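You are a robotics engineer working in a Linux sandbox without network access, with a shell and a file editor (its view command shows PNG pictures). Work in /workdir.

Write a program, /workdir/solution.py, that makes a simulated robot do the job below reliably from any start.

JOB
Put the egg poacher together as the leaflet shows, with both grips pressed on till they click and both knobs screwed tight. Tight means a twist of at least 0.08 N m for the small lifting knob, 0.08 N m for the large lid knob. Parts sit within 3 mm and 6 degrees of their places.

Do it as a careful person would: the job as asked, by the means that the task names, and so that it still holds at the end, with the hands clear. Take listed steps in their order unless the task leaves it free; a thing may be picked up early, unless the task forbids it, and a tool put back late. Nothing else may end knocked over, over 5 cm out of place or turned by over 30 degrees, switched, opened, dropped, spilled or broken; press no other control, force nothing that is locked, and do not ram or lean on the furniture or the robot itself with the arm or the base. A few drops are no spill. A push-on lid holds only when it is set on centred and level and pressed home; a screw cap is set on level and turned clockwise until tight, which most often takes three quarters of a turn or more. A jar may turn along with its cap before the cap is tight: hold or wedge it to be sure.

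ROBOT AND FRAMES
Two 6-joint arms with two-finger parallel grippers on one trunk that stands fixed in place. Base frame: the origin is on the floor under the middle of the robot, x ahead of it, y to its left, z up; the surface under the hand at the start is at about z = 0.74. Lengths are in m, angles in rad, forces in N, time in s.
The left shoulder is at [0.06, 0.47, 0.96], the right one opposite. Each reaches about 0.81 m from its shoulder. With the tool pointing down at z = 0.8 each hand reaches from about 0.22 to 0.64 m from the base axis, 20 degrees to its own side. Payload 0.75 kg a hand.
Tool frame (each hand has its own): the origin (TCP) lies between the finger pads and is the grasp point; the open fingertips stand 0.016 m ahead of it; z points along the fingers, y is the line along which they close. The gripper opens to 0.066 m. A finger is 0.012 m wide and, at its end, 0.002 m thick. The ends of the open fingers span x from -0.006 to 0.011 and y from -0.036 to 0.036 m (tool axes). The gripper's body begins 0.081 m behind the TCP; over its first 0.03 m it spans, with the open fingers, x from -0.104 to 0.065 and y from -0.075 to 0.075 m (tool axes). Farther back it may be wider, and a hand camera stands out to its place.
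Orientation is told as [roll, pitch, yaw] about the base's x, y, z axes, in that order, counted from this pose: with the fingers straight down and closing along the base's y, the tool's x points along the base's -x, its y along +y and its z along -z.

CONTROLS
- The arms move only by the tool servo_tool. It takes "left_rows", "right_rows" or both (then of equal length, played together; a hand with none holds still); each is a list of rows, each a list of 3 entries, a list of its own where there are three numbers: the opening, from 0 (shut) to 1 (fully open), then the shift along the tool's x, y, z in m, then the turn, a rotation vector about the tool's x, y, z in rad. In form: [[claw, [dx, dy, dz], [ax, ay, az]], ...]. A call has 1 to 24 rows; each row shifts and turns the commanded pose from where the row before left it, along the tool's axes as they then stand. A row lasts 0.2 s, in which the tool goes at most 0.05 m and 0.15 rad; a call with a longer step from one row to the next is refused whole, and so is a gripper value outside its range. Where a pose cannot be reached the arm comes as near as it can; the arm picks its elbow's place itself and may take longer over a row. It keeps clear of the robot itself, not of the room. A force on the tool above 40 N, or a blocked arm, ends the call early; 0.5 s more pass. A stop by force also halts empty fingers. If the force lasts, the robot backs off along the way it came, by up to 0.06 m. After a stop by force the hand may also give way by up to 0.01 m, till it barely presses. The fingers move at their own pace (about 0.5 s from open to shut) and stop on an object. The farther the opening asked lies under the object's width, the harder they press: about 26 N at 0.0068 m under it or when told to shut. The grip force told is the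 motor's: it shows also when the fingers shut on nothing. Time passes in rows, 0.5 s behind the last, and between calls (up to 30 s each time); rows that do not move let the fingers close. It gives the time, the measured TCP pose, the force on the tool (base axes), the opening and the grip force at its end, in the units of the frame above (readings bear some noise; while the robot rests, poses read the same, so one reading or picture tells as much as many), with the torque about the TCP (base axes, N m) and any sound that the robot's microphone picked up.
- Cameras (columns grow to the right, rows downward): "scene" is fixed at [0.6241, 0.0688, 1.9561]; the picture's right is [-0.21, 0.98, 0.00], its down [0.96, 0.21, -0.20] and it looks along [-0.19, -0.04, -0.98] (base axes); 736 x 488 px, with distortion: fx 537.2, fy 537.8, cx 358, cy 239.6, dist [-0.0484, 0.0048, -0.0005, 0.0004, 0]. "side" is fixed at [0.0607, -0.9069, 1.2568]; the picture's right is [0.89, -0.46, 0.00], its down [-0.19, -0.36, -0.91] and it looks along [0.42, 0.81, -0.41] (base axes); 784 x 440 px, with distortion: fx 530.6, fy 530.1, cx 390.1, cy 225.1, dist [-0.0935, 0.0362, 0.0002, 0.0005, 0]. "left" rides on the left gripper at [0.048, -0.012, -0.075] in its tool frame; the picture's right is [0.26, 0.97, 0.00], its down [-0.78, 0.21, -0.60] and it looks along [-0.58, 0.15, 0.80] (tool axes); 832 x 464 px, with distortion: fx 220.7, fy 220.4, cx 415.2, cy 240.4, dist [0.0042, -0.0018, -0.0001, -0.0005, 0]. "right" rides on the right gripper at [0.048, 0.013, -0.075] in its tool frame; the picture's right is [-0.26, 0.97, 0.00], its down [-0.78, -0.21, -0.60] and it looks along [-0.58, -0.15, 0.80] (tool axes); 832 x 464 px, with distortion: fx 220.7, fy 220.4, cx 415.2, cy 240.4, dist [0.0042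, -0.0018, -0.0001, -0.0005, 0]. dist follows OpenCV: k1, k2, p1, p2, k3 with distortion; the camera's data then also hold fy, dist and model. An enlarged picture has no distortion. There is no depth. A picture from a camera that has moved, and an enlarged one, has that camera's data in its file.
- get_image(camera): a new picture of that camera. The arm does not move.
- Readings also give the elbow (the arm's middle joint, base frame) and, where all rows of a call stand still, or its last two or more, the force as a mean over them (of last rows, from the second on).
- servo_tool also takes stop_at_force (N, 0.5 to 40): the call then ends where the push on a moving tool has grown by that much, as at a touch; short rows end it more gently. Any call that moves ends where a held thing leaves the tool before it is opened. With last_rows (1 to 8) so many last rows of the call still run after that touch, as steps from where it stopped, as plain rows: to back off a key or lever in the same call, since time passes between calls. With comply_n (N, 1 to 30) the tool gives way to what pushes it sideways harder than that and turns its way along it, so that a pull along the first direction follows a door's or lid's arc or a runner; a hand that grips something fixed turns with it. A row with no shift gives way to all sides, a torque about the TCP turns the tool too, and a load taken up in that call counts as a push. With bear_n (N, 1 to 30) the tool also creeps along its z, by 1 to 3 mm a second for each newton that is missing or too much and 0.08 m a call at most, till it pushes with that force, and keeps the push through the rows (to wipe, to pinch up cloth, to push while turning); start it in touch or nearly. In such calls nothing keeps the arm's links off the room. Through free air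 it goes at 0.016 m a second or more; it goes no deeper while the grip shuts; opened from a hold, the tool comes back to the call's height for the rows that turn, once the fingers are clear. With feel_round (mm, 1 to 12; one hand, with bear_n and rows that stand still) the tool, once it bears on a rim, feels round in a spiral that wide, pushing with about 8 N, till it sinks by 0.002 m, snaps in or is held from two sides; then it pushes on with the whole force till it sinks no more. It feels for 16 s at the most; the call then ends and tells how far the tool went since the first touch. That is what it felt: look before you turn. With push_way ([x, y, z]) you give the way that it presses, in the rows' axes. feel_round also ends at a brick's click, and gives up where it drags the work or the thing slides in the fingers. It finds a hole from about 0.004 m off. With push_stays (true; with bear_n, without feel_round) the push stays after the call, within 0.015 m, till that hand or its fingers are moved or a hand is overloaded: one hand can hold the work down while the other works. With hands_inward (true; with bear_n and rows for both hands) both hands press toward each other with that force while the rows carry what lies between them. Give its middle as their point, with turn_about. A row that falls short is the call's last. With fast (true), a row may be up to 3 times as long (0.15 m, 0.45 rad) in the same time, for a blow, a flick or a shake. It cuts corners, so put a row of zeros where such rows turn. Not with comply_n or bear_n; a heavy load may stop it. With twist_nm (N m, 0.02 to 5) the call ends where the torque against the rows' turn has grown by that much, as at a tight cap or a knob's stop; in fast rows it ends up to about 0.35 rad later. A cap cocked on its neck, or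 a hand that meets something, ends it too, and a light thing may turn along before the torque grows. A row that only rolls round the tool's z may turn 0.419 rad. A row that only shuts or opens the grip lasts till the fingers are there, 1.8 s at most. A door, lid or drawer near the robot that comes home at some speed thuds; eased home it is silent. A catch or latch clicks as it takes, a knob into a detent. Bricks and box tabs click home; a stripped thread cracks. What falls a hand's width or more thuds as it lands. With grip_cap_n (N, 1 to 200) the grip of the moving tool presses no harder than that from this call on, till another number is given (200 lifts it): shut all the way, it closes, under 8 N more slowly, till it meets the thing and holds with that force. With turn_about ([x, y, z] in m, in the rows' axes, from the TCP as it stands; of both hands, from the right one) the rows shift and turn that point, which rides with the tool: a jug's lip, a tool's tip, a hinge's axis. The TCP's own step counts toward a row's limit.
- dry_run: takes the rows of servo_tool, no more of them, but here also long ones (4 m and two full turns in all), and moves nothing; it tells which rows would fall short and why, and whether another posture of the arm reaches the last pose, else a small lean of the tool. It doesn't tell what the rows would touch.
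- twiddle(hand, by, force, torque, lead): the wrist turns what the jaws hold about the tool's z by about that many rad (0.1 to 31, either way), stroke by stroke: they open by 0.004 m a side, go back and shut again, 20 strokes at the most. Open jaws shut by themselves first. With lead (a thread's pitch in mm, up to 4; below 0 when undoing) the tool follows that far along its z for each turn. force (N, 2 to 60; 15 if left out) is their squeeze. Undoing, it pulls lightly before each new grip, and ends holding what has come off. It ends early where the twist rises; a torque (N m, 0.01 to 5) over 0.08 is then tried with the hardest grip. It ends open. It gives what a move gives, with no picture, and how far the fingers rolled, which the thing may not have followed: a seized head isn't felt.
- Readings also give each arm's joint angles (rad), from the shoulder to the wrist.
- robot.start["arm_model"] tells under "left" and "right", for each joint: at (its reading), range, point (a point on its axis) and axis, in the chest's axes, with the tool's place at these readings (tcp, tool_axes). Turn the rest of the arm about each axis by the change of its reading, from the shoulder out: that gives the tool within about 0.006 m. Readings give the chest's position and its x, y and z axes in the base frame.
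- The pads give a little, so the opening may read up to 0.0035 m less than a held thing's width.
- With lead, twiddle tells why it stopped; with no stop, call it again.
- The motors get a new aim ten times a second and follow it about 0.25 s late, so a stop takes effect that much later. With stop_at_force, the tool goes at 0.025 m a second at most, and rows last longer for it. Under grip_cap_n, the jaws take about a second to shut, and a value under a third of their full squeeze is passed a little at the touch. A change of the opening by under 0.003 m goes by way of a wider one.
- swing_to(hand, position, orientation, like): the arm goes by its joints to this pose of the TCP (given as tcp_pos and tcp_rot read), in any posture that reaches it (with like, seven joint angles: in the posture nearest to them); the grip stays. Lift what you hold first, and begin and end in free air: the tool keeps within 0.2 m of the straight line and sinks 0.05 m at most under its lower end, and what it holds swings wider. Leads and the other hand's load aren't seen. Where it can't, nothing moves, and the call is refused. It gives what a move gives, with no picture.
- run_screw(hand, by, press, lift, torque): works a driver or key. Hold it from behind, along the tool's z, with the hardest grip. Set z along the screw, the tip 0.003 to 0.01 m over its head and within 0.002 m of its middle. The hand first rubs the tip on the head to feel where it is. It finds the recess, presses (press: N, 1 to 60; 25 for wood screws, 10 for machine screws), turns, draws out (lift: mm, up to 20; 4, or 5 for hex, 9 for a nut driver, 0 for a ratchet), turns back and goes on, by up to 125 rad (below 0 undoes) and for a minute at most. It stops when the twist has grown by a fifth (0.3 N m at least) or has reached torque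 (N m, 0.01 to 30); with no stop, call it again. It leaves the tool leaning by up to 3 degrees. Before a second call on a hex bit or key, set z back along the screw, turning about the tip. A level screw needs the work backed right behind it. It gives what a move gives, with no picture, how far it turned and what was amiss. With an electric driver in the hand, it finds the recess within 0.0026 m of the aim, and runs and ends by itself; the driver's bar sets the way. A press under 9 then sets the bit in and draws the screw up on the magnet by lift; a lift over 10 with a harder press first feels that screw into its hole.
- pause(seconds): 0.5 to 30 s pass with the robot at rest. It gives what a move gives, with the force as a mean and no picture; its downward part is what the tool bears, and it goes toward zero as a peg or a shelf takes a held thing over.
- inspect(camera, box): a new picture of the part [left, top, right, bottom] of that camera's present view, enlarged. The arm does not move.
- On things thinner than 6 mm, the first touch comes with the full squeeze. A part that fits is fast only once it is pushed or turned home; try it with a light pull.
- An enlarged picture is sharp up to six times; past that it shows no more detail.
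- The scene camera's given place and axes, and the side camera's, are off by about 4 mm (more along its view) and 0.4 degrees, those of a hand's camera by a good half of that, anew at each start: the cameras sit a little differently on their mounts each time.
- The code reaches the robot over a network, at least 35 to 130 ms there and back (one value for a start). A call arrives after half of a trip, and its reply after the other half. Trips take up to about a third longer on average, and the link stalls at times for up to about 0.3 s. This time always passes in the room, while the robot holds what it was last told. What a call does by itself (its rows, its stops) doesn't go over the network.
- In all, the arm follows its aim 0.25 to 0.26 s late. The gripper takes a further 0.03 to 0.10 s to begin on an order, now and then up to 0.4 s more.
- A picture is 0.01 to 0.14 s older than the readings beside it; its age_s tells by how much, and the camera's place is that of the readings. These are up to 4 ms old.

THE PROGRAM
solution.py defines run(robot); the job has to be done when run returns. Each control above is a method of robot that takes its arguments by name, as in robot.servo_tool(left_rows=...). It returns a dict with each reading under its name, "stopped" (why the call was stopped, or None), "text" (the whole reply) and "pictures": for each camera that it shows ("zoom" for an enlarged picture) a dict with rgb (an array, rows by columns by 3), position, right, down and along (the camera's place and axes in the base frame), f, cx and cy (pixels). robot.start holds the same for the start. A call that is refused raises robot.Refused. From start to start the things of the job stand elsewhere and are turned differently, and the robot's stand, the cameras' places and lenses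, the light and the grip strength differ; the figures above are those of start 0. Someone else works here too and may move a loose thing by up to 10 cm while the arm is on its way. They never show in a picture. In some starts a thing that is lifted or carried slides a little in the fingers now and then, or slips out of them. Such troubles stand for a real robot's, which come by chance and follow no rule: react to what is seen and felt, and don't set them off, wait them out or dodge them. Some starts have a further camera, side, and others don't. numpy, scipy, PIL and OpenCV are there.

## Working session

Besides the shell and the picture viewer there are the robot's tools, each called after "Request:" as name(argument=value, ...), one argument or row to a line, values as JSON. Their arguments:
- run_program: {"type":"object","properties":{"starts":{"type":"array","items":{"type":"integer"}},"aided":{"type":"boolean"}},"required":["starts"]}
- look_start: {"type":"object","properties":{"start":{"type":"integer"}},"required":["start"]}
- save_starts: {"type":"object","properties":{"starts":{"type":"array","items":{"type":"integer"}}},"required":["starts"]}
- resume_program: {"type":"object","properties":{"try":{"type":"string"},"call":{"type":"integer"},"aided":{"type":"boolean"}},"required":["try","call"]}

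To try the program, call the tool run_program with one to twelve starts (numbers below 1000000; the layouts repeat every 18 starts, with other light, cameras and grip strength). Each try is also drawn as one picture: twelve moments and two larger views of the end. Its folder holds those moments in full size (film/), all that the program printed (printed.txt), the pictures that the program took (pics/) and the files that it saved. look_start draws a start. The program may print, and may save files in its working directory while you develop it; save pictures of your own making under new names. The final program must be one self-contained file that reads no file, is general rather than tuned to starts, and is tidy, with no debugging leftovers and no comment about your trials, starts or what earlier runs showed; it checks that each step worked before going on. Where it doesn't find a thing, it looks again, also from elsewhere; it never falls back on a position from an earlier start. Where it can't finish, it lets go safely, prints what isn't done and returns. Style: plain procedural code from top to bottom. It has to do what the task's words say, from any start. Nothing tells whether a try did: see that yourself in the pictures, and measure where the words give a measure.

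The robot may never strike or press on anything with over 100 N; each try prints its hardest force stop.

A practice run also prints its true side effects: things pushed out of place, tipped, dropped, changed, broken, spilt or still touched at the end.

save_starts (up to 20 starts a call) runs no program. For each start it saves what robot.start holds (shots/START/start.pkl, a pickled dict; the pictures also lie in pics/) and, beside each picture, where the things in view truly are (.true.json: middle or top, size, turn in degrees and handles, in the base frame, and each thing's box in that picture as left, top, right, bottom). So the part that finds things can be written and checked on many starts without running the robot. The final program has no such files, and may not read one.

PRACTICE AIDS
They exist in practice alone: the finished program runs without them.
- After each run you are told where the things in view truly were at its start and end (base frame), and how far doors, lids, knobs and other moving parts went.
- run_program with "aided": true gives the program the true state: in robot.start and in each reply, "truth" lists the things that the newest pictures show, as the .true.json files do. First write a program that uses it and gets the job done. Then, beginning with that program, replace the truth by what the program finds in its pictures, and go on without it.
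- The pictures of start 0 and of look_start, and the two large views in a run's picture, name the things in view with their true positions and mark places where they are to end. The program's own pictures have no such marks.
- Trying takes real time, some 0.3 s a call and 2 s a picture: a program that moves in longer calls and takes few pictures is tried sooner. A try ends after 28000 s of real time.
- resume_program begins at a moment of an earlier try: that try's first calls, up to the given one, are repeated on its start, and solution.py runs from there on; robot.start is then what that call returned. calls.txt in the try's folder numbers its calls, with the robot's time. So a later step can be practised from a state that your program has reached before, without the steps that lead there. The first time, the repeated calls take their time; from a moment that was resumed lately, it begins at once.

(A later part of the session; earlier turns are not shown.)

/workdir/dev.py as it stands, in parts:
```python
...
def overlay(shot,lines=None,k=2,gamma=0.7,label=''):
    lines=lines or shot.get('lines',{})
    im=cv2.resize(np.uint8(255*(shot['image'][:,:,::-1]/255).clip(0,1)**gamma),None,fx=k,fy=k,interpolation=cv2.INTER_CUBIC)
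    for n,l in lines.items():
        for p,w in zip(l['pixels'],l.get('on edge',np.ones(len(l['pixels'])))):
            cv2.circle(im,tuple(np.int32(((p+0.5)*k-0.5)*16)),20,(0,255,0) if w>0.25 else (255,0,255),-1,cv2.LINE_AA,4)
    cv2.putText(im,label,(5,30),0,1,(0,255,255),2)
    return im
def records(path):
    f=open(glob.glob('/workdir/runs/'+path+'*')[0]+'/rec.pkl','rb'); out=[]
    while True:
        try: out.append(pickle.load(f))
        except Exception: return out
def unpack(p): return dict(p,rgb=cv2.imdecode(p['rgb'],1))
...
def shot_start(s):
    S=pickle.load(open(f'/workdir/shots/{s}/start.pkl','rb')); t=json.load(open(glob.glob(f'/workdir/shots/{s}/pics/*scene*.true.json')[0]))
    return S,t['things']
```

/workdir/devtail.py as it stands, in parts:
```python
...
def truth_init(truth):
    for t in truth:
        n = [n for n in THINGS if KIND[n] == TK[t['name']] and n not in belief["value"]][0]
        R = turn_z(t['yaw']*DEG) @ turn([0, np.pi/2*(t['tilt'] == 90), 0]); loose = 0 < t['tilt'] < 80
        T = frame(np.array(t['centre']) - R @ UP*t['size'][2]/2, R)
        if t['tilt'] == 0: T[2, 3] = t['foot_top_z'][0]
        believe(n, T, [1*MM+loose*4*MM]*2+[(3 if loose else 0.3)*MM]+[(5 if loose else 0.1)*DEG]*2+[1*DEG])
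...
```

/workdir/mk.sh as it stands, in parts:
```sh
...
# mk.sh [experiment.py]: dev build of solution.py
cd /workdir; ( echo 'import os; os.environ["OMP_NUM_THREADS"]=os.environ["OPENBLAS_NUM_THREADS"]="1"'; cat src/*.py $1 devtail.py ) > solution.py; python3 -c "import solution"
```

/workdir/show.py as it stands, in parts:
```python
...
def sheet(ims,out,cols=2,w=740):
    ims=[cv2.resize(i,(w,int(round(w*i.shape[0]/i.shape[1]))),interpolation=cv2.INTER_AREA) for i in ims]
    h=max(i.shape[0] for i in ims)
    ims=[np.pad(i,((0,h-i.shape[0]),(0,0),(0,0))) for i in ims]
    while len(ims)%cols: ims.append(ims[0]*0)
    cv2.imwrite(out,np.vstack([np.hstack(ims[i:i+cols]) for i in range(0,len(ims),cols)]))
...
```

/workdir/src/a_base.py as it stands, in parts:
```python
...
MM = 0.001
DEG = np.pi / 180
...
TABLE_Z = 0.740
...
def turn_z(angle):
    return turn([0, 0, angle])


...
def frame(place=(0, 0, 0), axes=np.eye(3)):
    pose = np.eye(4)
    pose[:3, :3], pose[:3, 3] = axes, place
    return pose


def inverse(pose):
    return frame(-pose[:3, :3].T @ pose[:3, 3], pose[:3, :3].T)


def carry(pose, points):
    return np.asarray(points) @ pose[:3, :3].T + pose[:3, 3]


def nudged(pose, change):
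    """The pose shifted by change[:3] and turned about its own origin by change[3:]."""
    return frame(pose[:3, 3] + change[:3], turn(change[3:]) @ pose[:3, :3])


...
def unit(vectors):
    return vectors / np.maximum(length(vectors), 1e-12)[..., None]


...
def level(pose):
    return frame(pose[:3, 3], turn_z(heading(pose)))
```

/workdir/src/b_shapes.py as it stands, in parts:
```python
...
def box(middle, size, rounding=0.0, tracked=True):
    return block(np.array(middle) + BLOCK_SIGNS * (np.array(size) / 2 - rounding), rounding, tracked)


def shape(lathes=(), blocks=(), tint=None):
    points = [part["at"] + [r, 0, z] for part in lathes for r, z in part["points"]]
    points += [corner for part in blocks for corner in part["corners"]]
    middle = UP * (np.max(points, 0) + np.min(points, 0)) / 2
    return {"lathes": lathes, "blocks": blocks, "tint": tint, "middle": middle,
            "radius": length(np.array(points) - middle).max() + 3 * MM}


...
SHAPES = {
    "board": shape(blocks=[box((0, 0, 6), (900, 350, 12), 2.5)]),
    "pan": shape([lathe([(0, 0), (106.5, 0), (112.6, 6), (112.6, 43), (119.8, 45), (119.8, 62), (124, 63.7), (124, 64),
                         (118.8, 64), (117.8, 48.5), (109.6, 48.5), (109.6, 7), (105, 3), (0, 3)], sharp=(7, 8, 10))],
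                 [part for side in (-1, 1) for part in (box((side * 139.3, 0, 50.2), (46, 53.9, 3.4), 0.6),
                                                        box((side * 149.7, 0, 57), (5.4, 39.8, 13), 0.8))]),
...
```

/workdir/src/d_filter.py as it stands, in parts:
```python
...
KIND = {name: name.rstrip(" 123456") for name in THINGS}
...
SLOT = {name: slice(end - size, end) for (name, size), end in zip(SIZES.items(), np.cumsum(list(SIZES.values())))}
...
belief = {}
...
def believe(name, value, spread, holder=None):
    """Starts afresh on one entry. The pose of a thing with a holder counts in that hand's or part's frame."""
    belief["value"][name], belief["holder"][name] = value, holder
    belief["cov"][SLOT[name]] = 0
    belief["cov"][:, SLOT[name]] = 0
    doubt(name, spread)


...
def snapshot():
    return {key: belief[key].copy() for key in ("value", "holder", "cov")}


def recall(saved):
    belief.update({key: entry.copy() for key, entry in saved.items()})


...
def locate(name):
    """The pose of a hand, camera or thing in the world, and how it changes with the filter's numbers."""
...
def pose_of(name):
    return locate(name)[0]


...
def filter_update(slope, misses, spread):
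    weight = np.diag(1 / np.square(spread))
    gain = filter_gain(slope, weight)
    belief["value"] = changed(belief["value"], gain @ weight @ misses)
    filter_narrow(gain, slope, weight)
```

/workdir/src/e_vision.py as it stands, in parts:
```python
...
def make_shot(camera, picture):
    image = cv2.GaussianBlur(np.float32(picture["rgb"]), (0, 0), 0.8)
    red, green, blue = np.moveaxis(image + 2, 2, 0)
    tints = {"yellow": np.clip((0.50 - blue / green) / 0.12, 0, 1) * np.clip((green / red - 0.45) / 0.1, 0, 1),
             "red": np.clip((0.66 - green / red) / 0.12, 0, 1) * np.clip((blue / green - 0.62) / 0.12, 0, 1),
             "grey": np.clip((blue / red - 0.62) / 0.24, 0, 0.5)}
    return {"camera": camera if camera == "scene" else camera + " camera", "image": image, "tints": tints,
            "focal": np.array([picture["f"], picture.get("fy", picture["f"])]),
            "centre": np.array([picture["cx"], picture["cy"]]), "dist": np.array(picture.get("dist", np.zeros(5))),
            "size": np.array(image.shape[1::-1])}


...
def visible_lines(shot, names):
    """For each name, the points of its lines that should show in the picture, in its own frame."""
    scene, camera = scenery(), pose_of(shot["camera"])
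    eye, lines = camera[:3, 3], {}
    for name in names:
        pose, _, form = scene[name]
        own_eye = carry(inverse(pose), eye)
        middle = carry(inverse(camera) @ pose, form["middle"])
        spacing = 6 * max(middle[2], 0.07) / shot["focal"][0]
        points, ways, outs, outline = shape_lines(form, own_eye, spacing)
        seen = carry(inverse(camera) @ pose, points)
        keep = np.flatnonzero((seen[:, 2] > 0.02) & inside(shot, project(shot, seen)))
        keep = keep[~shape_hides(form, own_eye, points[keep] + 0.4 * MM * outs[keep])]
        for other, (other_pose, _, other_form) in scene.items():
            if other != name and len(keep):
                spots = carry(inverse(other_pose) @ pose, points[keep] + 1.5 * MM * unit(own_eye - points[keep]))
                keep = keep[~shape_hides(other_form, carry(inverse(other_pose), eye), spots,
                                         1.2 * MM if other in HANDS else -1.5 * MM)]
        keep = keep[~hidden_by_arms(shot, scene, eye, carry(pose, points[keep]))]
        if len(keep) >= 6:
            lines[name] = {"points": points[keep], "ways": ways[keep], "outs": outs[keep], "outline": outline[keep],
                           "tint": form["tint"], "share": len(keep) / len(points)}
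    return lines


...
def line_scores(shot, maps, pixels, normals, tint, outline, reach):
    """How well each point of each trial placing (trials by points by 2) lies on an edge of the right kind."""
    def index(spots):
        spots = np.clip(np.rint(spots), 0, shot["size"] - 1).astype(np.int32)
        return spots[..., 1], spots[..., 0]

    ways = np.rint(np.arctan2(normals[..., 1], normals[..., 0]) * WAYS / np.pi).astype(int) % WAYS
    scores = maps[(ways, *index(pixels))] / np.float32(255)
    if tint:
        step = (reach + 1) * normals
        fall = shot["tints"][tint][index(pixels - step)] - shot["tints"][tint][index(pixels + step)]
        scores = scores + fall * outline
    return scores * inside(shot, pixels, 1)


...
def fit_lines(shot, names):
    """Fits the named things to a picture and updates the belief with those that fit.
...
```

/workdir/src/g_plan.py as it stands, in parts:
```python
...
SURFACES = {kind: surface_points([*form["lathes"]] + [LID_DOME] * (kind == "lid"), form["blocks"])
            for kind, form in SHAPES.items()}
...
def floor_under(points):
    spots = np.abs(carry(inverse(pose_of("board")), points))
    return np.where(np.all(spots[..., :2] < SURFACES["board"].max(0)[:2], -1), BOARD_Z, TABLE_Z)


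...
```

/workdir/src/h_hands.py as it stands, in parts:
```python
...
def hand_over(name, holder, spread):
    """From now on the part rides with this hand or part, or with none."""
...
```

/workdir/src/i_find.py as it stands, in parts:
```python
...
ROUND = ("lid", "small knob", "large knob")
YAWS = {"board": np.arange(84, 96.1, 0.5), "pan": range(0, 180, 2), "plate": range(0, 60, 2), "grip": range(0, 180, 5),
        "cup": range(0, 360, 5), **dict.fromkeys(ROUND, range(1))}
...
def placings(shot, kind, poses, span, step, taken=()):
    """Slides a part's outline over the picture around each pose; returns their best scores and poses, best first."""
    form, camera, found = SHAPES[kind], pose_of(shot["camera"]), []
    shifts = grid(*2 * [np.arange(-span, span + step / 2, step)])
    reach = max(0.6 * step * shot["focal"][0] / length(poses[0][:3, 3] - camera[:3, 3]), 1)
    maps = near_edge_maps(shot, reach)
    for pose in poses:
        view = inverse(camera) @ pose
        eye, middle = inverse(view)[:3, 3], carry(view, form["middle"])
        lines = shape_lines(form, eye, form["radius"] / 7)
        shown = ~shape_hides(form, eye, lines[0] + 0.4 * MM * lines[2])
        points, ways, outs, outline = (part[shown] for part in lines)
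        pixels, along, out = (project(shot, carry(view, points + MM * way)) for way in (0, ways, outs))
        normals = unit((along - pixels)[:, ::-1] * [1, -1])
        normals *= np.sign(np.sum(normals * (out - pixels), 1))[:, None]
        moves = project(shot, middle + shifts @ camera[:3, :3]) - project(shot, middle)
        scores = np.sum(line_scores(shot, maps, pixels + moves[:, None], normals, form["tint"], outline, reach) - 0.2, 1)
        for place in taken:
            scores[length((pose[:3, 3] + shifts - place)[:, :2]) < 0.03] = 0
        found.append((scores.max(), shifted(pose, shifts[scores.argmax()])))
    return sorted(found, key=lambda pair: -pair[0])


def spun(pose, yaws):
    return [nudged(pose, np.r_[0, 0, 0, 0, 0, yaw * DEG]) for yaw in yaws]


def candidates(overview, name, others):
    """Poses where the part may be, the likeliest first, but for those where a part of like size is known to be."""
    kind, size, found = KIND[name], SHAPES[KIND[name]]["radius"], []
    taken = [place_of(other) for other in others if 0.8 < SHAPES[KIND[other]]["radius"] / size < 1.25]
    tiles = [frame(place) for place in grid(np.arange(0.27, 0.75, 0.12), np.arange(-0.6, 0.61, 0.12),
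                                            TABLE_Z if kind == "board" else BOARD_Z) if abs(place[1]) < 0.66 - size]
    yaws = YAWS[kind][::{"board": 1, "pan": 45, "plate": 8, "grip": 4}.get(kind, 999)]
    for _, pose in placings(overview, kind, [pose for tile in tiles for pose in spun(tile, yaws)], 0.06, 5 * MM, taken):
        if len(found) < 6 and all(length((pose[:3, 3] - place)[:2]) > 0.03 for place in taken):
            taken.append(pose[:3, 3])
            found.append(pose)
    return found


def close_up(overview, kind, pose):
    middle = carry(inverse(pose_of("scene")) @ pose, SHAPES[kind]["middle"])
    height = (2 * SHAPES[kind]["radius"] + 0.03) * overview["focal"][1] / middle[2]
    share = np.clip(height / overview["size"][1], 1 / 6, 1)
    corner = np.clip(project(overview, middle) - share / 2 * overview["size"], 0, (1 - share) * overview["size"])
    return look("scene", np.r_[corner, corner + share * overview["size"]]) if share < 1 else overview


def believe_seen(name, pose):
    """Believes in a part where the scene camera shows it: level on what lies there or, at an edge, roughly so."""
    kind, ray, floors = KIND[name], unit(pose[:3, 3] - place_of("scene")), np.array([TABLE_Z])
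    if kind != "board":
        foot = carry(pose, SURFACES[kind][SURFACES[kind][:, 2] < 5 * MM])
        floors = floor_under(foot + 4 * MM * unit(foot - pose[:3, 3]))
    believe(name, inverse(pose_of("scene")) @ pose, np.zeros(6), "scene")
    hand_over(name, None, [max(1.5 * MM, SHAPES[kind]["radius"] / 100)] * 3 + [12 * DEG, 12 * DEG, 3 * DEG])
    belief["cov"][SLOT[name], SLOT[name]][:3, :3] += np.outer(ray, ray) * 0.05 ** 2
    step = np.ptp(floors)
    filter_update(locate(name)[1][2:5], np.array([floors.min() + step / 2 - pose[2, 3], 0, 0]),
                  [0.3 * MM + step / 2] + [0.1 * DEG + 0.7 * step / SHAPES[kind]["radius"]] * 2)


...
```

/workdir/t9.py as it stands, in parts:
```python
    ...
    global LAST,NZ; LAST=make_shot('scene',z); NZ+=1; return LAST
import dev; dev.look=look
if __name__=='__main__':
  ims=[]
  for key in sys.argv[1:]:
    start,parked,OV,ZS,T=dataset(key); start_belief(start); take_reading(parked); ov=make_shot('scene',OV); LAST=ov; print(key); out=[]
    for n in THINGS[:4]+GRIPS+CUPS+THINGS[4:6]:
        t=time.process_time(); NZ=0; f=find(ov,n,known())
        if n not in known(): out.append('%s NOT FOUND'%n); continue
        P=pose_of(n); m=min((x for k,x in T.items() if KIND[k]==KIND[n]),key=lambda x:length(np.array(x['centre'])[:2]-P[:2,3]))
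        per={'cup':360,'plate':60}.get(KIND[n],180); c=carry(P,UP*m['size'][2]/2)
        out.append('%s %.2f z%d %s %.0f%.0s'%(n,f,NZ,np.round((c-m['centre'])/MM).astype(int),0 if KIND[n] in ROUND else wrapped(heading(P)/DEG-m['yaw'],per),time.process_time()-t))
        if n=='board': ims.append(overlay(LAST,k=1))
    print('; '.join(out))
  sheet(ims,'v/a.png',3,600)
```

```bash
cd /workdir && python3 - <<'E'
s=open('src/i_find.py').read()
a=s.index("def believe_seen")
s=s[:a]+'''def believe_seen(name, pose, lean, depth):
    """Believes in a part where the scene camera shows it, but for its lean and its distance from that camera."""
    seen, slack = inverse(pose_of("scene")) @ pose, max(1.5 * MM, SHAPES[KIND[name]]["radius"] / 100)
    believe(name, seen, np.zeros(6), "scene")
    belief["cov"][SLOT[name], SLOT[name]][:3, :3] += np.outer(*2 * [depth * unit(seen[:3, 3])])
    hand_over(name, None, [slack, slack, slack, lean, lean, 2 * DEG])


def footing(kind, pose):
    """The lowest level under a part, by how much the board's edge may lift it, and how far that may tilt it."""
    foot = carry(pose, SURFACES[kind][SURFACES[kind][:, 2] < 5 * MM])
    floors = [TABLE_Z] if kind == "board" else floor_under(foot + 5 * MM * unit(foot - pose[:3, 3]))
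    return min(floors), np.ptp(floors), 0.6 * np.ptp(floors) / SHAPES[kind]["radius"]


def find(overview, name, others):
    """Looks closely at the likely places of a part, and keeps the one that fits best. Returns whether one fits."""
    kind, before, best, found = KIND[name], snapshot(), 0.6, None
    for pose in candidates(overview, name, others):
        shot = close_up(overview, kind, pose)
        for skip, span, step in ((3, 15 * MM, 2.5 * MM), (1, 3 * MM, 0.6 * MM)):
            pose = placings(shot, kind, spun(frame(pose[:3, 3]), YAWS[kind][::skip]), span, step)[0][1]
        believe_seen(name, pose, footing(kind, pose)[2] + DEG, 0.015)
        fit = fit_lines(shot, [name]).get(name, 0)
        if fit > best:
            best, found = fit, pose_of(name)
        recall(before)
        if best > 0.75:
            break
    if found is not None:
        floor, step, lean = footing(kind, found)
        believe_seen(name, found if step else level(found), lean / 2 + 0.1 * DEG, 0.1)
        filter_update(locate(name)[1][2:3], np.array([floor + step / 2 - found[2, 3]]), [0.3 * MM + step / 2])
    return best


'''
open('src/i_find.py','w').write(s)
s=open('t9.py').read()
s=s.replace("        if n=='board': ims.append(overlay(LAST,k=1))\n","")
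s=s.replace("import dev; dev.look=look","""import dev; dev.look=look
_fl=dev.fit_lines
def fl(shot,names):
    r=_fl(shot,names)
    if r.get(names[0],0)<0.86 and names[0]!='board': ims.append(overlay(shot,k=1,label='%s %s %.2f'%(key,names[0],r.get(names[0],0))))
    return r
dev.fit_lines=fl""").replace("sheet(ims,'v/a.png',3,600)","sheet(ims[:20],'v/a.png',4,440)")
open('t9.py','w').write(s)
E
time python3 t9.py 4:6 12:9 | sed -E 's/ +/ /g'
```

```text
4:6
board 0.79 z0 [2 2 0] 0; pan 0.91 z1 [3 2 0] 0; plate 0.96 z1 [ 3 1 -6] 0; lid 0.98 z1 [5 4 0] 0; grip 1 0.98 z1 [ 9 0 -6] 1; grip 2 0.75 z1 [ 0 -2 -2] 59; cup 1 0.99 z1 [ 1 -2 0] 0; cup 2 1.00 z1 [5 1 0] 0; cup 3 0.99 z1 [5 2 0] 0; cup 4 0.98 z1 [ 2 -1 0] 1; cup 5 0.92 z1 [ 8 0 -6] -0; cup 6 0.74 z6 [376 15 -12] -96; small knob 0.98 z1 [4 0 0] 0; large knob 0.93 z1 [4 1 0] 0
12:9
board 0.82 z1 [-10 6 0] -0; pan 0.90 z1 [-9 -1 0] -0; plate 0.96 z1 [-8 -2 -5] 0; lid 0.94 z2 [-6 -3 -5] 0; grip 1 0.88 z1 [-10 -2 -2] 0; grip 2 0.86 z1 [-6 -6 -6] -0; cup 1 0.98 z1 [-8 -2 0] 0; cup 2 0.97 z2 [-9 -3 0] 0; cup 3 0.93 z2 [-7 -2 0] -0; cup 4 0.61 z6 [-17 2 0] -14; cup 5 NOT FOUND; cup 6 NOT FOUND; small knob 0.94 z1 [-8 -4 -6] 0; large knob 0.95 z1 [-8 -2 0] 0
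real	0m22.729s
user	0m22.342s
sys	0m0.286s
```

View /workdir/v/a.png

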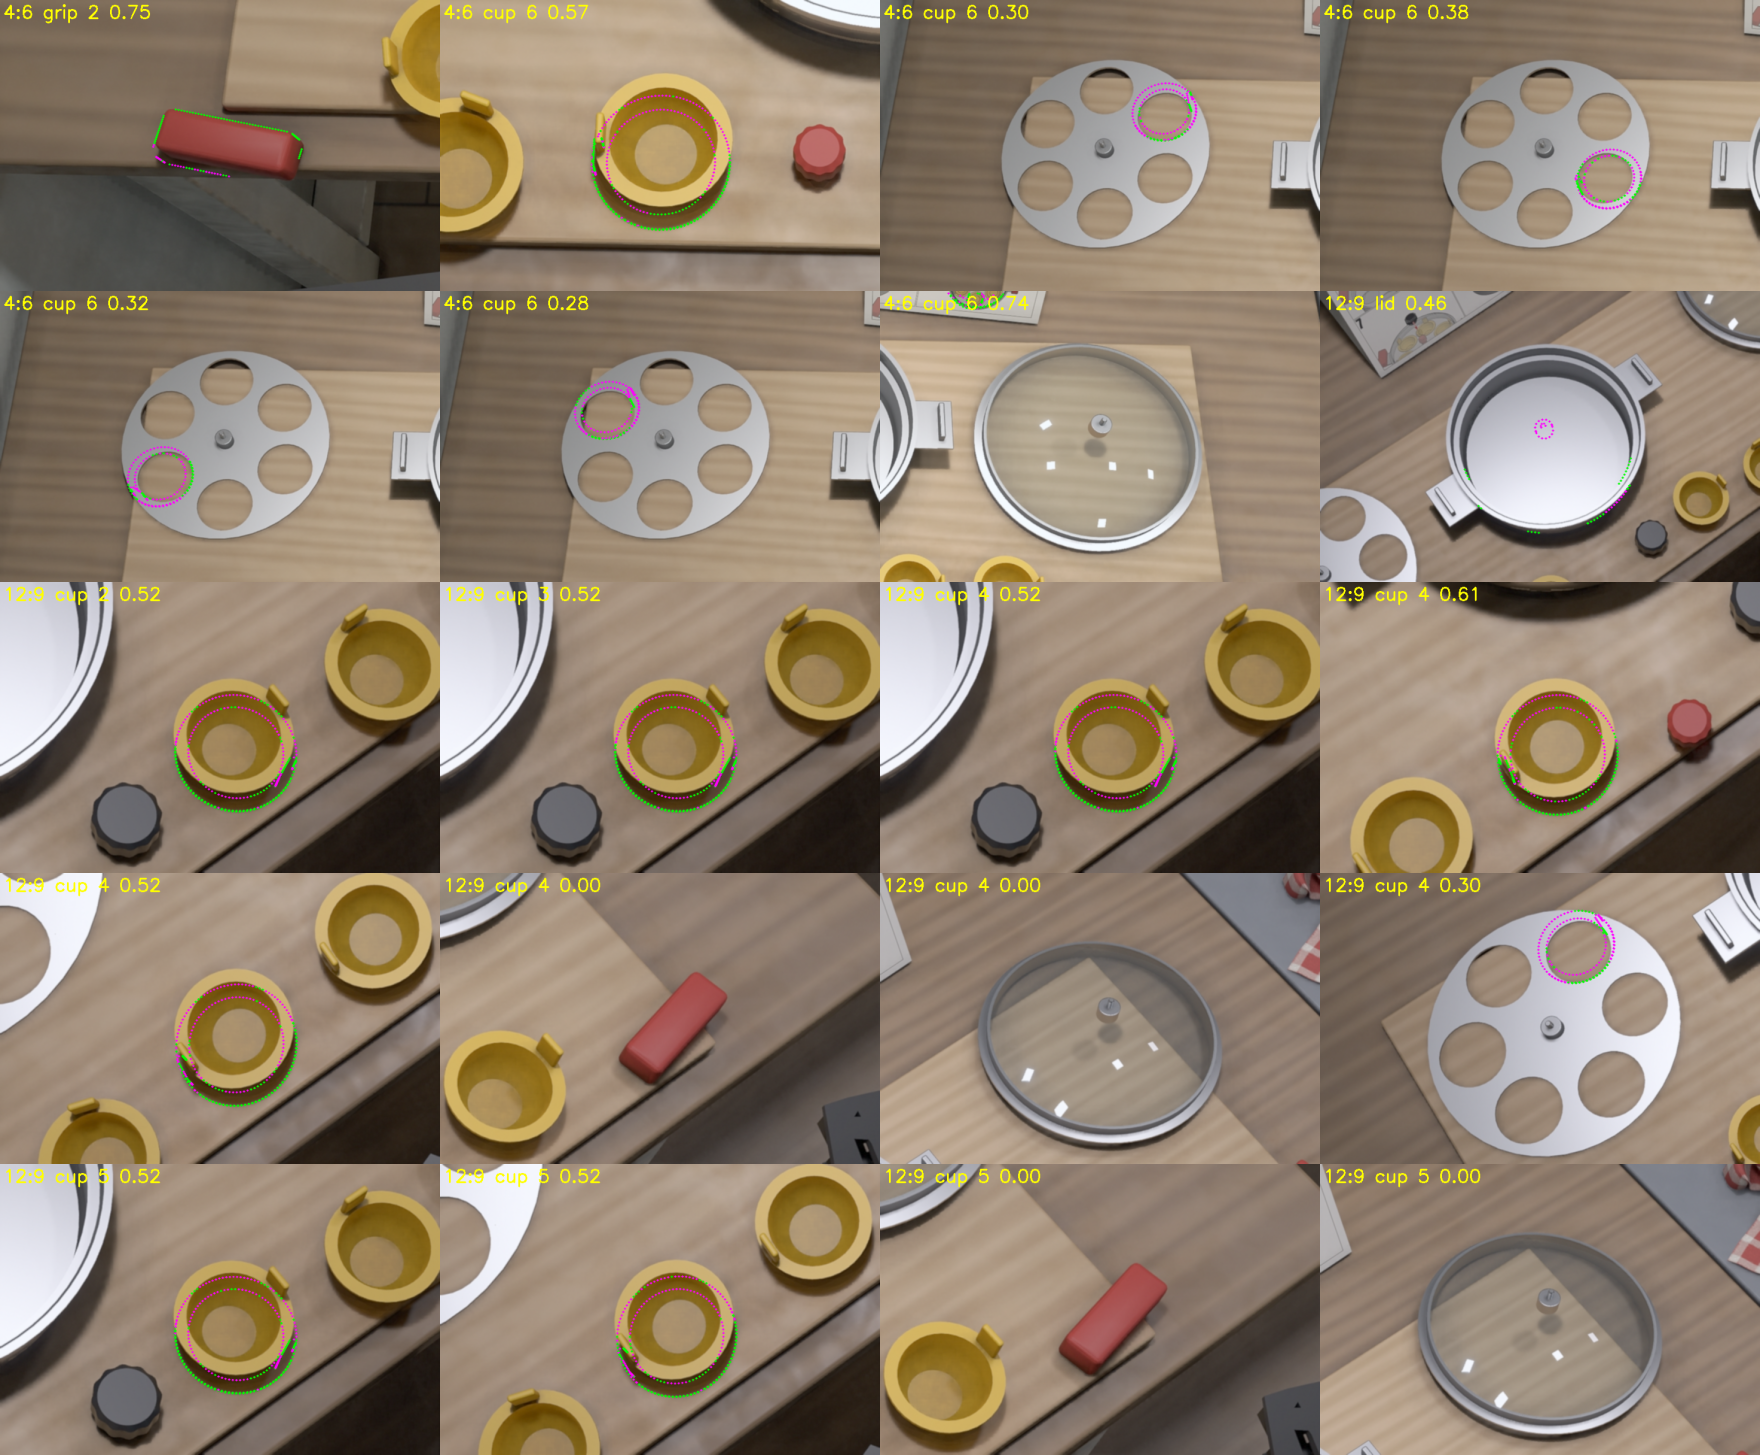

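```bash
cd /workdir && python3 - <<'E'
s=open('src/e_vision.py').read()
s=s.replace('''"yellow": np.clip((0.50 - blue / green) / 0.12, 0, 1) * np.clip((green / red - 0.45) / 0.1, 0, 1),''','''"yellow": np.clip((np.log(green / blue) - 1.5 * np.abs(np.log(red / green)) - 0.14) / 0.2, 0, 1),''')
open('src/e_vision.py','w').write(s)
s=open('src/i_find.py').read()
s=s.replace("[:, :2]) < 0.03] = 0",'[:, :2]) < 0.7 * form["radius"]] = 0').replace("[:2]) > 0.03 for place in taken","[:2]) > min(0.7 * size, 0.03) for place in taken")
s=s.replace('''        fit = fit_lines(shot, [name]).get(name, 0)
        if fit > best:''','''        fit = fit_lines(shot, [name]).get(name, 0)
        if fit > best and shot["lines"][name]["share"] > 0.2:''')
open('src/i_find.py','w').write(s)
E
python3 - <<'E'
from t9 import *
ims=[]
def tv(sh):
    g=sh['image'].mean(2)*0.5
    return np.uint8(np.dstack([g,g+150*sh['tints']['yellow'],g+150*sh['tints']['red']]).clip(0,255))
for s in (0,1,3,5,6,9,11,15):
    S,t=shot_start(s)
    for cam in ('scene','left','right'): ims.append(tv(make_shot(cam,S['pictures'][cam])))
R=records('011'); P=[(kw['camera'],r) for n,kw,r in R if n=='get_image']
for cam,r in P[5:80:13]: ims.append(tv(make_shot(cam,unpack(r['pictures'][cam]))))
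sheet(ims,'v/b.png',6,300)
E
python3 t9.py 4:0 4:5 4:6 12:9 12:15 12:4 | sed -E 's/ +/ /g'
```

```text
4:0
board 0.73 z6 [ -10 -168 0] 0; pan 0.97 z1 [-7 7 0] 0; plate 1.00 z1 [-8 11 -5] 0; lid 0.95 z1 [-7 6 -5] 0; grip 1 0.99 z1 [-9 5 -6] 0; grip 2 0.95 z1 [-12 14 -12] -0; cup 1 0.97 z1 [-10 12 -12] -0; cup 2 1.00 z1 [-7 7 0] 1; cup 3 1.00 z1 [-7 7 0] 1; cup 4 1.00 z1 [-9 6 -6] 0; cup 5 0.98 z1 [-8 8 0] 0; cup 6 0.98 z1 [-7 8 0] 0; small knob 0.85 z1 [-7 8 0] 0; large knob 0.90 z1 [-7 8 0] 0
4:5
board 0.83 z1 [ 9 -19 0] -0; pan 0.89 z1 [ 9 -6 0] -0; plate 0.91 z1 [11 -2 -5] -0; lid 0.92 z1 [11 -7 -6] 0; grip 1 1.00 z1 [ 8 -6 0] 0; grip 2 0.94 z1 [ 9 -8 0] -0; cup 1 0.80 z1 [ 9 -7 0] 24; cup 2 0.97 z1 [ 9 -6 0] -0; cup 3 0.97 z1 [ 7 -7 6] -0; cup 4 0.99 z1 [ 8 -6 0] -0; cup 5 0.83 z1 [ 9 -3 -6] 72; cup 6 0.98 z1 [ 8 -6 0] -0; small knob 0.95 z1 [ 9 -6 0] 0; large knob 0.88 z1 [ 9 -6 0] 0
4:6
board 0.79 z0 [2 2 0] 0; pan 0.91 z1 [3 2 0] 0; plate NOT FOUND; lid 0.98 z1 [5 4 0] 0; grip 1 0.98 z1 [ 9 0 -6] 1; grip 2 0.75 z1 [ 0 -2 -2] 59; cup 1 0.99 z1 [ 1 -2 0] 0; cup 2 0.99 z1 [5 1 0] 0; cup 3 0.98 z1 [ 2 -1 0] 1; cup 4 0.98 z1 [6 2 0] 0; cup 5 0.98 z1 [ 3 -1 0] -0; cup 6 0.91 z1 [ 8 0 -6] -0; small knob 0.98 z1 [4 0 0] 0; large knob 0.94 z1 [4 1 0] 0
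12:9
board 0.79 z2 [ -10 -139 0] -0; pan 0.90 z1 [-9 -1 0] -0; plate 0.92 z1 [-8 -2 -5] 0; lid 0.96 z2 [-6 -3 -5] 0; grip 1 0.88 z1 [-10 -2 -2] 0; grip 2 0.85 z1 [-7 -3 0] -0; cup 1 0.98 z1 [-8 -2 0] 0; cup 2 0.93 z1 [-7 -2 0] -0; cup 3 0.98 z1 [-9 -2 0] -0; cup 4 0.97 z1 [-8 -2 -6] 0; cup 5 0.99 z1 [-10 -2 0] -1; cup 6 0.98 z1 [-9 -2 0] -0; small knob 0.94 z1 [-8 -4 -6] 0; large knob 0.94 z1 [-8 -2 0] 0
12:15
board 0.84 z1 [11 10 0] 0; pan 0.95 z1 [11 0 0] 0; plate 0.89 z1 [10 4 -5] -0; lid 0.95 z1 [11 -3 -6] 0; grip 1 0.88 z1 [11 -1 4] -24; grip 2 0.66 z6 [11 -5 -7] -3; cup 1 0.96 z1 [11 1 0] -1; cup 2 0.98 z1 [11 -1 0] 0; cup 3 0.95 z1 [11 1 0] 0; cup 4 0.99 z1 [12 -1 0] 0; cup 5 1.00 z1 [11 -1 0] 0; cup 6 0.98 z1 [ 9 1 -6] 0; small knob 0.92 z1 [11 1 0] 0; large knob 0.87 z1 [ 9 0 -6] 0
12:4Traceback (most recent call last):
  File "/workdir/t9.py", line 27, in <module>
    t=time.process_time(); NZ=0; f=find(ov,n,known())
                                   ~~~~^^^^^^^^^^^^^^
  File "/workdir/src/i_find.py", line 83, in find
    believe_seen(name, pose, footing(kind, pose)[2] + DEG, 0.015)
                             ~~~~~~~^^^^^^^^^^^^
  File "/workdir/src/i_find.py", line 72, in footing
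    floors = [TABLE_Z] if kind == "board" else floor_under(foot + 5 * MM * unit(foot - pose[:3, 3]))
                                               ~~~~~~~~~~~^^^^^^^^^^^^^^^^^^^^^^^^^^^^^^^^^^^^^^^^^^
  File "/workdir/src/g_plan.py", line 45, in floor_under
    spots = np.abs(carry(inverse(pose_of("board")), points))
                                 ~~~~~~~^^^^^^^^^
  File "/workdir/src/d_filter.py", line 121, in pose_of
    return locate(name)[0]
           ~~~~~~^^^^^^
  File "/workdir/src/d_filter.py", line 111, in locate
    pose, slope, axes = belief["value"][name], np.zeros((6, COUNT)), np.eye(3)
                        ~~~~~~~~~~~~~~~^^^^^^
KeyError: 'board'
```

View /workdir/v/b.png

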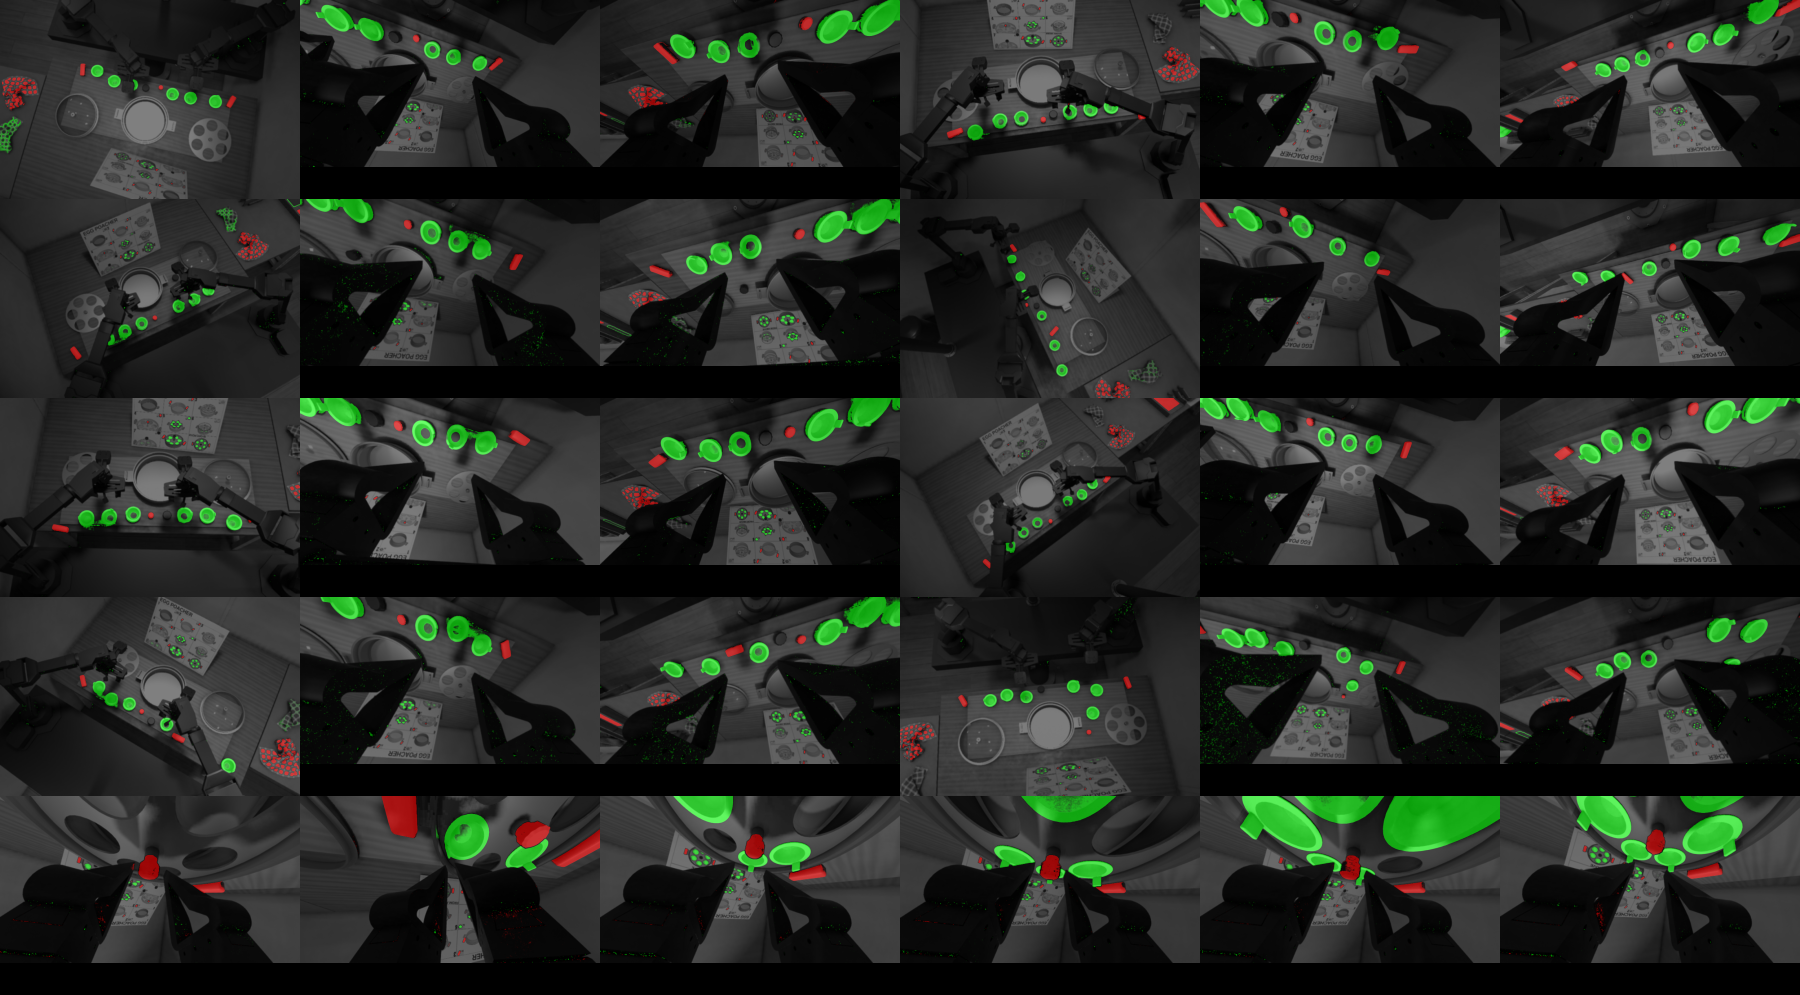

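```bash
cd /workdir && python3 - <<'E'
s=open('src/e_vision.py').read()
s=s.replace("np.moveaxis(image + 2, 2, 0)","np.moveaxis(image + 4, 2, 0)")
s=s.replace('''0.24, 0, 0.5)}''','''0.24, 0, 0.5), "light": 3 * np.log(red)}''')
s=s.replace("scores = scores + fall * outline","scores = scores + fall.clip(-1, 1) * outline")
s=s.replace("if other != name and len(keep):",'if other not in (name, "board") and len(keep):')
open('src/e_vision.py','w').write(s)
s=open('src/b_shapes.py').read()
s=s.replace('shape(blocks=[box((0, 0, 6), (900, 350, 12), 2.5)]),','shape(blocks=[box((0, 0, 6), (350, 900, 12), 2.5)], tint="light"),')
open('src/b_shapes.py','w').write(s)
for f in ('dev.py','devtail.py'):
    s=open(f).read(); s=s.replace("R = turn_z(t['yaw']*DEG)","R = turn_z((t['yaw']+90*('board' in t['name']))*DEG)"); open(f,'w').write(s)
s=open('src/i_find.py').read()
s=s.replace('np.arange(84, 96.1, 0.5)','np.arange(-6, 6.1, 0.5)').replace('form["radius"] / 7)','min(form["radius"] / 7, 0.017))')
s=s.replace("return [nudged(pose, np.r_[0, 0, 0, 0, 0, yaw * DEG]) for yaw in yaws]","return [pose @ frame(axes=turn_z(yaw * DEG)) for yaw in yaws]")
s=s.replace('''            pose = placings(shot, kind, spun(frame(pose[:3, 3]), YAWS[kind][::skip]), span, step)[0][1]
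        believe_seen(name, pose, footing(kind, pose)[2] + DEG, 0.015)
        fit = fit_lines(shot, [name]).get(name, 0)
        if fit > best and shot["lines"][name]["share"] > 0.2:
            best, found = fit, pose_of(name)
        recall(before)
        if best > 0.75:''','''            pose = placings(shot, kind, spun(pose, YAWS[kind][::skip]), span, step)[0][1]
            believe_seen(name, pose, footing(kind, pose)[2] + DEG, 0.015)
            fit, pose = fit_lines(shot, [name]).get(name, 0), pose_of(name)
            recall(before)
        if fit > best and shot["lines"][name]["share"] > 0.2:
            best, found = fit, pose
        if best > 0.8:''').replace("(1, 3 * MM, 0.6 * MM)","(1, 1.2 * MM, 0.6 * MM)")
open('src/i_find.py','w').write(s)
s=open('t9.py').read()
s=s.replace("per={'cup':360,'plate':60}","per={'cup':360,'plate':60,'board':90}").replace(" and names[0]!='board'","").replace("    r=_fl(shot,names)\n    if ","    r=_fl(shot,names); shot['n']=shot.get('n',0)+1\n    if shot['n']%2==0 and ")
open('t9.py','w').write(s)
E
python3 t9.py 4:0 4:5 4:6 12:9 12:15 12:4 | sed -E 's/ +/ /g; s/ z1//g'
```

```text
4:0
board 0.79 z6 [ -11 -161 0] 0; pan 0.97 [-7 7 0] 0; plate 1.00 [-8 11 -5] 0; lid 0.94 [-7 6 -5] 0; grip 1 0.98 [-9 5 -6] 0; grip 2 0.95 [-12 14 -12] 0; cup 1 0.97 [-10 12 -12] -0; cup 2 0.99 [-7 7 0] 1; cup 3 1.00 [-7 7 0] 1; cup 4 0.99 [-9 6 -6] 0; cup 5 0.98 [-8 9 0] 0; cup 6 0.98 [-7 8 0] 0; small knob 0.90 [-7 7 0] 0; large knob 0.89 [-6 8 0] 0
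4:5
board 0.80 [9 7 0] -0; pan 0.89 [ 9 -6 0] -0; plate 0.93 [11 -2 -5] -0; lid 0.92 [10 -7 -6] 0; grip 1 1.00 [ 8 -6 0] 0; grip 2 0.88 [ 7 -12 6] -2; cup 1 0.91 [ 9 -7 0] 0; cup 2 0.97 [ 9 -7 0] -0; cup 3 0.95 [ 8 -7 0] -1; cup 4 0.98 [ 8 -6 0] -0; cup 5 0.96 [ 9 -4 -6] -0; cup 6 0.98 [ 8 -7 0] -0; small knob 0.95 [ 9 -6 0] 0; large knob 0.87 [ 9 -6 0] 0
4:6
board 0.79 z0 [2 2 0] 0; pan 0.91 [3 2 0] 0; plate 0.87 [ 3 1 -6] 1; lid 0.97 [5 4 0] 0; grip 1 0.98 [ 9 0 -6] 1; grip 2 0.99 z2 [ 9 -1 -6] 1; cup 1 0.87 [ 2 -2 0] 29; cup 2 1.00 [5 1 0] 0; cup 3 0.98 [ 2 -1 0] 1; cup 4 0.98 [6 2 0] 0; cup 5 0.98 [ 3 -1 0] -0; cup 6 0.91 [ 8 0 -6] -0; small knob 0.97 [4 0 0] 0; large knob 0.93 [4 1 0] 0
12:9
board 0.79 z6 [ -10 -140 0] -0; pan 0.90 [-9 -1 0] -0; plate 0.91 [-8 -2 -5] 0; lid 0.94 z2 [-6 -3 -5] 0; grip 1 0.88 [-10 -2 -2] 0; grip 2 0.87 [-7 -3 0] -0; cup 1 0.98 [-8 -2 0] 0; cup 2 0.93 [-7 -2 0] -0; cup 3 0.98 [-9 -2 0] -0; cup 4 0.97 [-8 -2 -6] 0; cup 5 0.98 [-10 -2 0] -1; cup 6 0.98 [-9 -2 0] -0; small knob 0.94 [-8 -4 -6] 0; large knob 0.93 [-9 -2 0] 0
12:15
board 0.84 [ 11 -11 0] 0; pan 0.95 [11 0 0] 0; plate 0.89 [10 4 -5] -0; lid 0.95 [11 -3 -6] 0; grip 1 0.99 z2 [11 -2 -1] -1; grip 2 0.81 [11 2 -2] -23; cup 1 0.98 [11 -1 0] 0; cup 2 0.96 [10 2 0] -1; cup 3 0.95 [10 1 0] 0; cup 4 1.00 [11 0 0] 0; cup 5 0.99 [11 -1 0] 0; cup 6 0.98 [ 8 1 -6] 0; small knob 0.92 [11 1 0] 0; large knob 0.89 [ 9 0 -6] 0
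12:4Traceback (most recent call last):
  File "/workdir/t9.py", line 27, in <module>
    t=time.process_time(); NZ=0; f=find(ov,n,known())
                                   ~~~~^^^^^^^^^^^^^^
  File "/workdir/src/i_find.py", line 83, in find
    believe_seen(name, pose, footing(kind, pose)[2] + DEG, 0.015)
                             ~~~~~~~^^^^^^^^^^^^
  File "/workdir/src/i_find.py", line 72, in footing
    floors = [TABLE_Z] if kind == "board" else floor_under(foot + 5 * MM * unit(foot - pose[:3, 3]))
                                               ~~~~~~~~~~~^^^^^^^^^^^^^^^^^^^^^^^^^^^^^^^^^^^^^^^^^^
  File "/workdir/src/g_plan.py", line 45, in floor_under
    spots = np.abs(carry(inverse(pose_of("board")), points))
                                 ~~~~~~~^^^^^^^^^
  File "/workdir/src/d_filter.py", line 121, in pose_of
    return locate(name)[0]
           ~~~~~~^^^^^^
  File "/workdir/src/d_filter.py", line 111, in locate
    pose, slope, axes = belief["value"][name], np.zeros((6, COUNT)), np.eye(3)
                        ~~~~~~~~~~~~~~~^^^^^^
KeyError: 'board'
```

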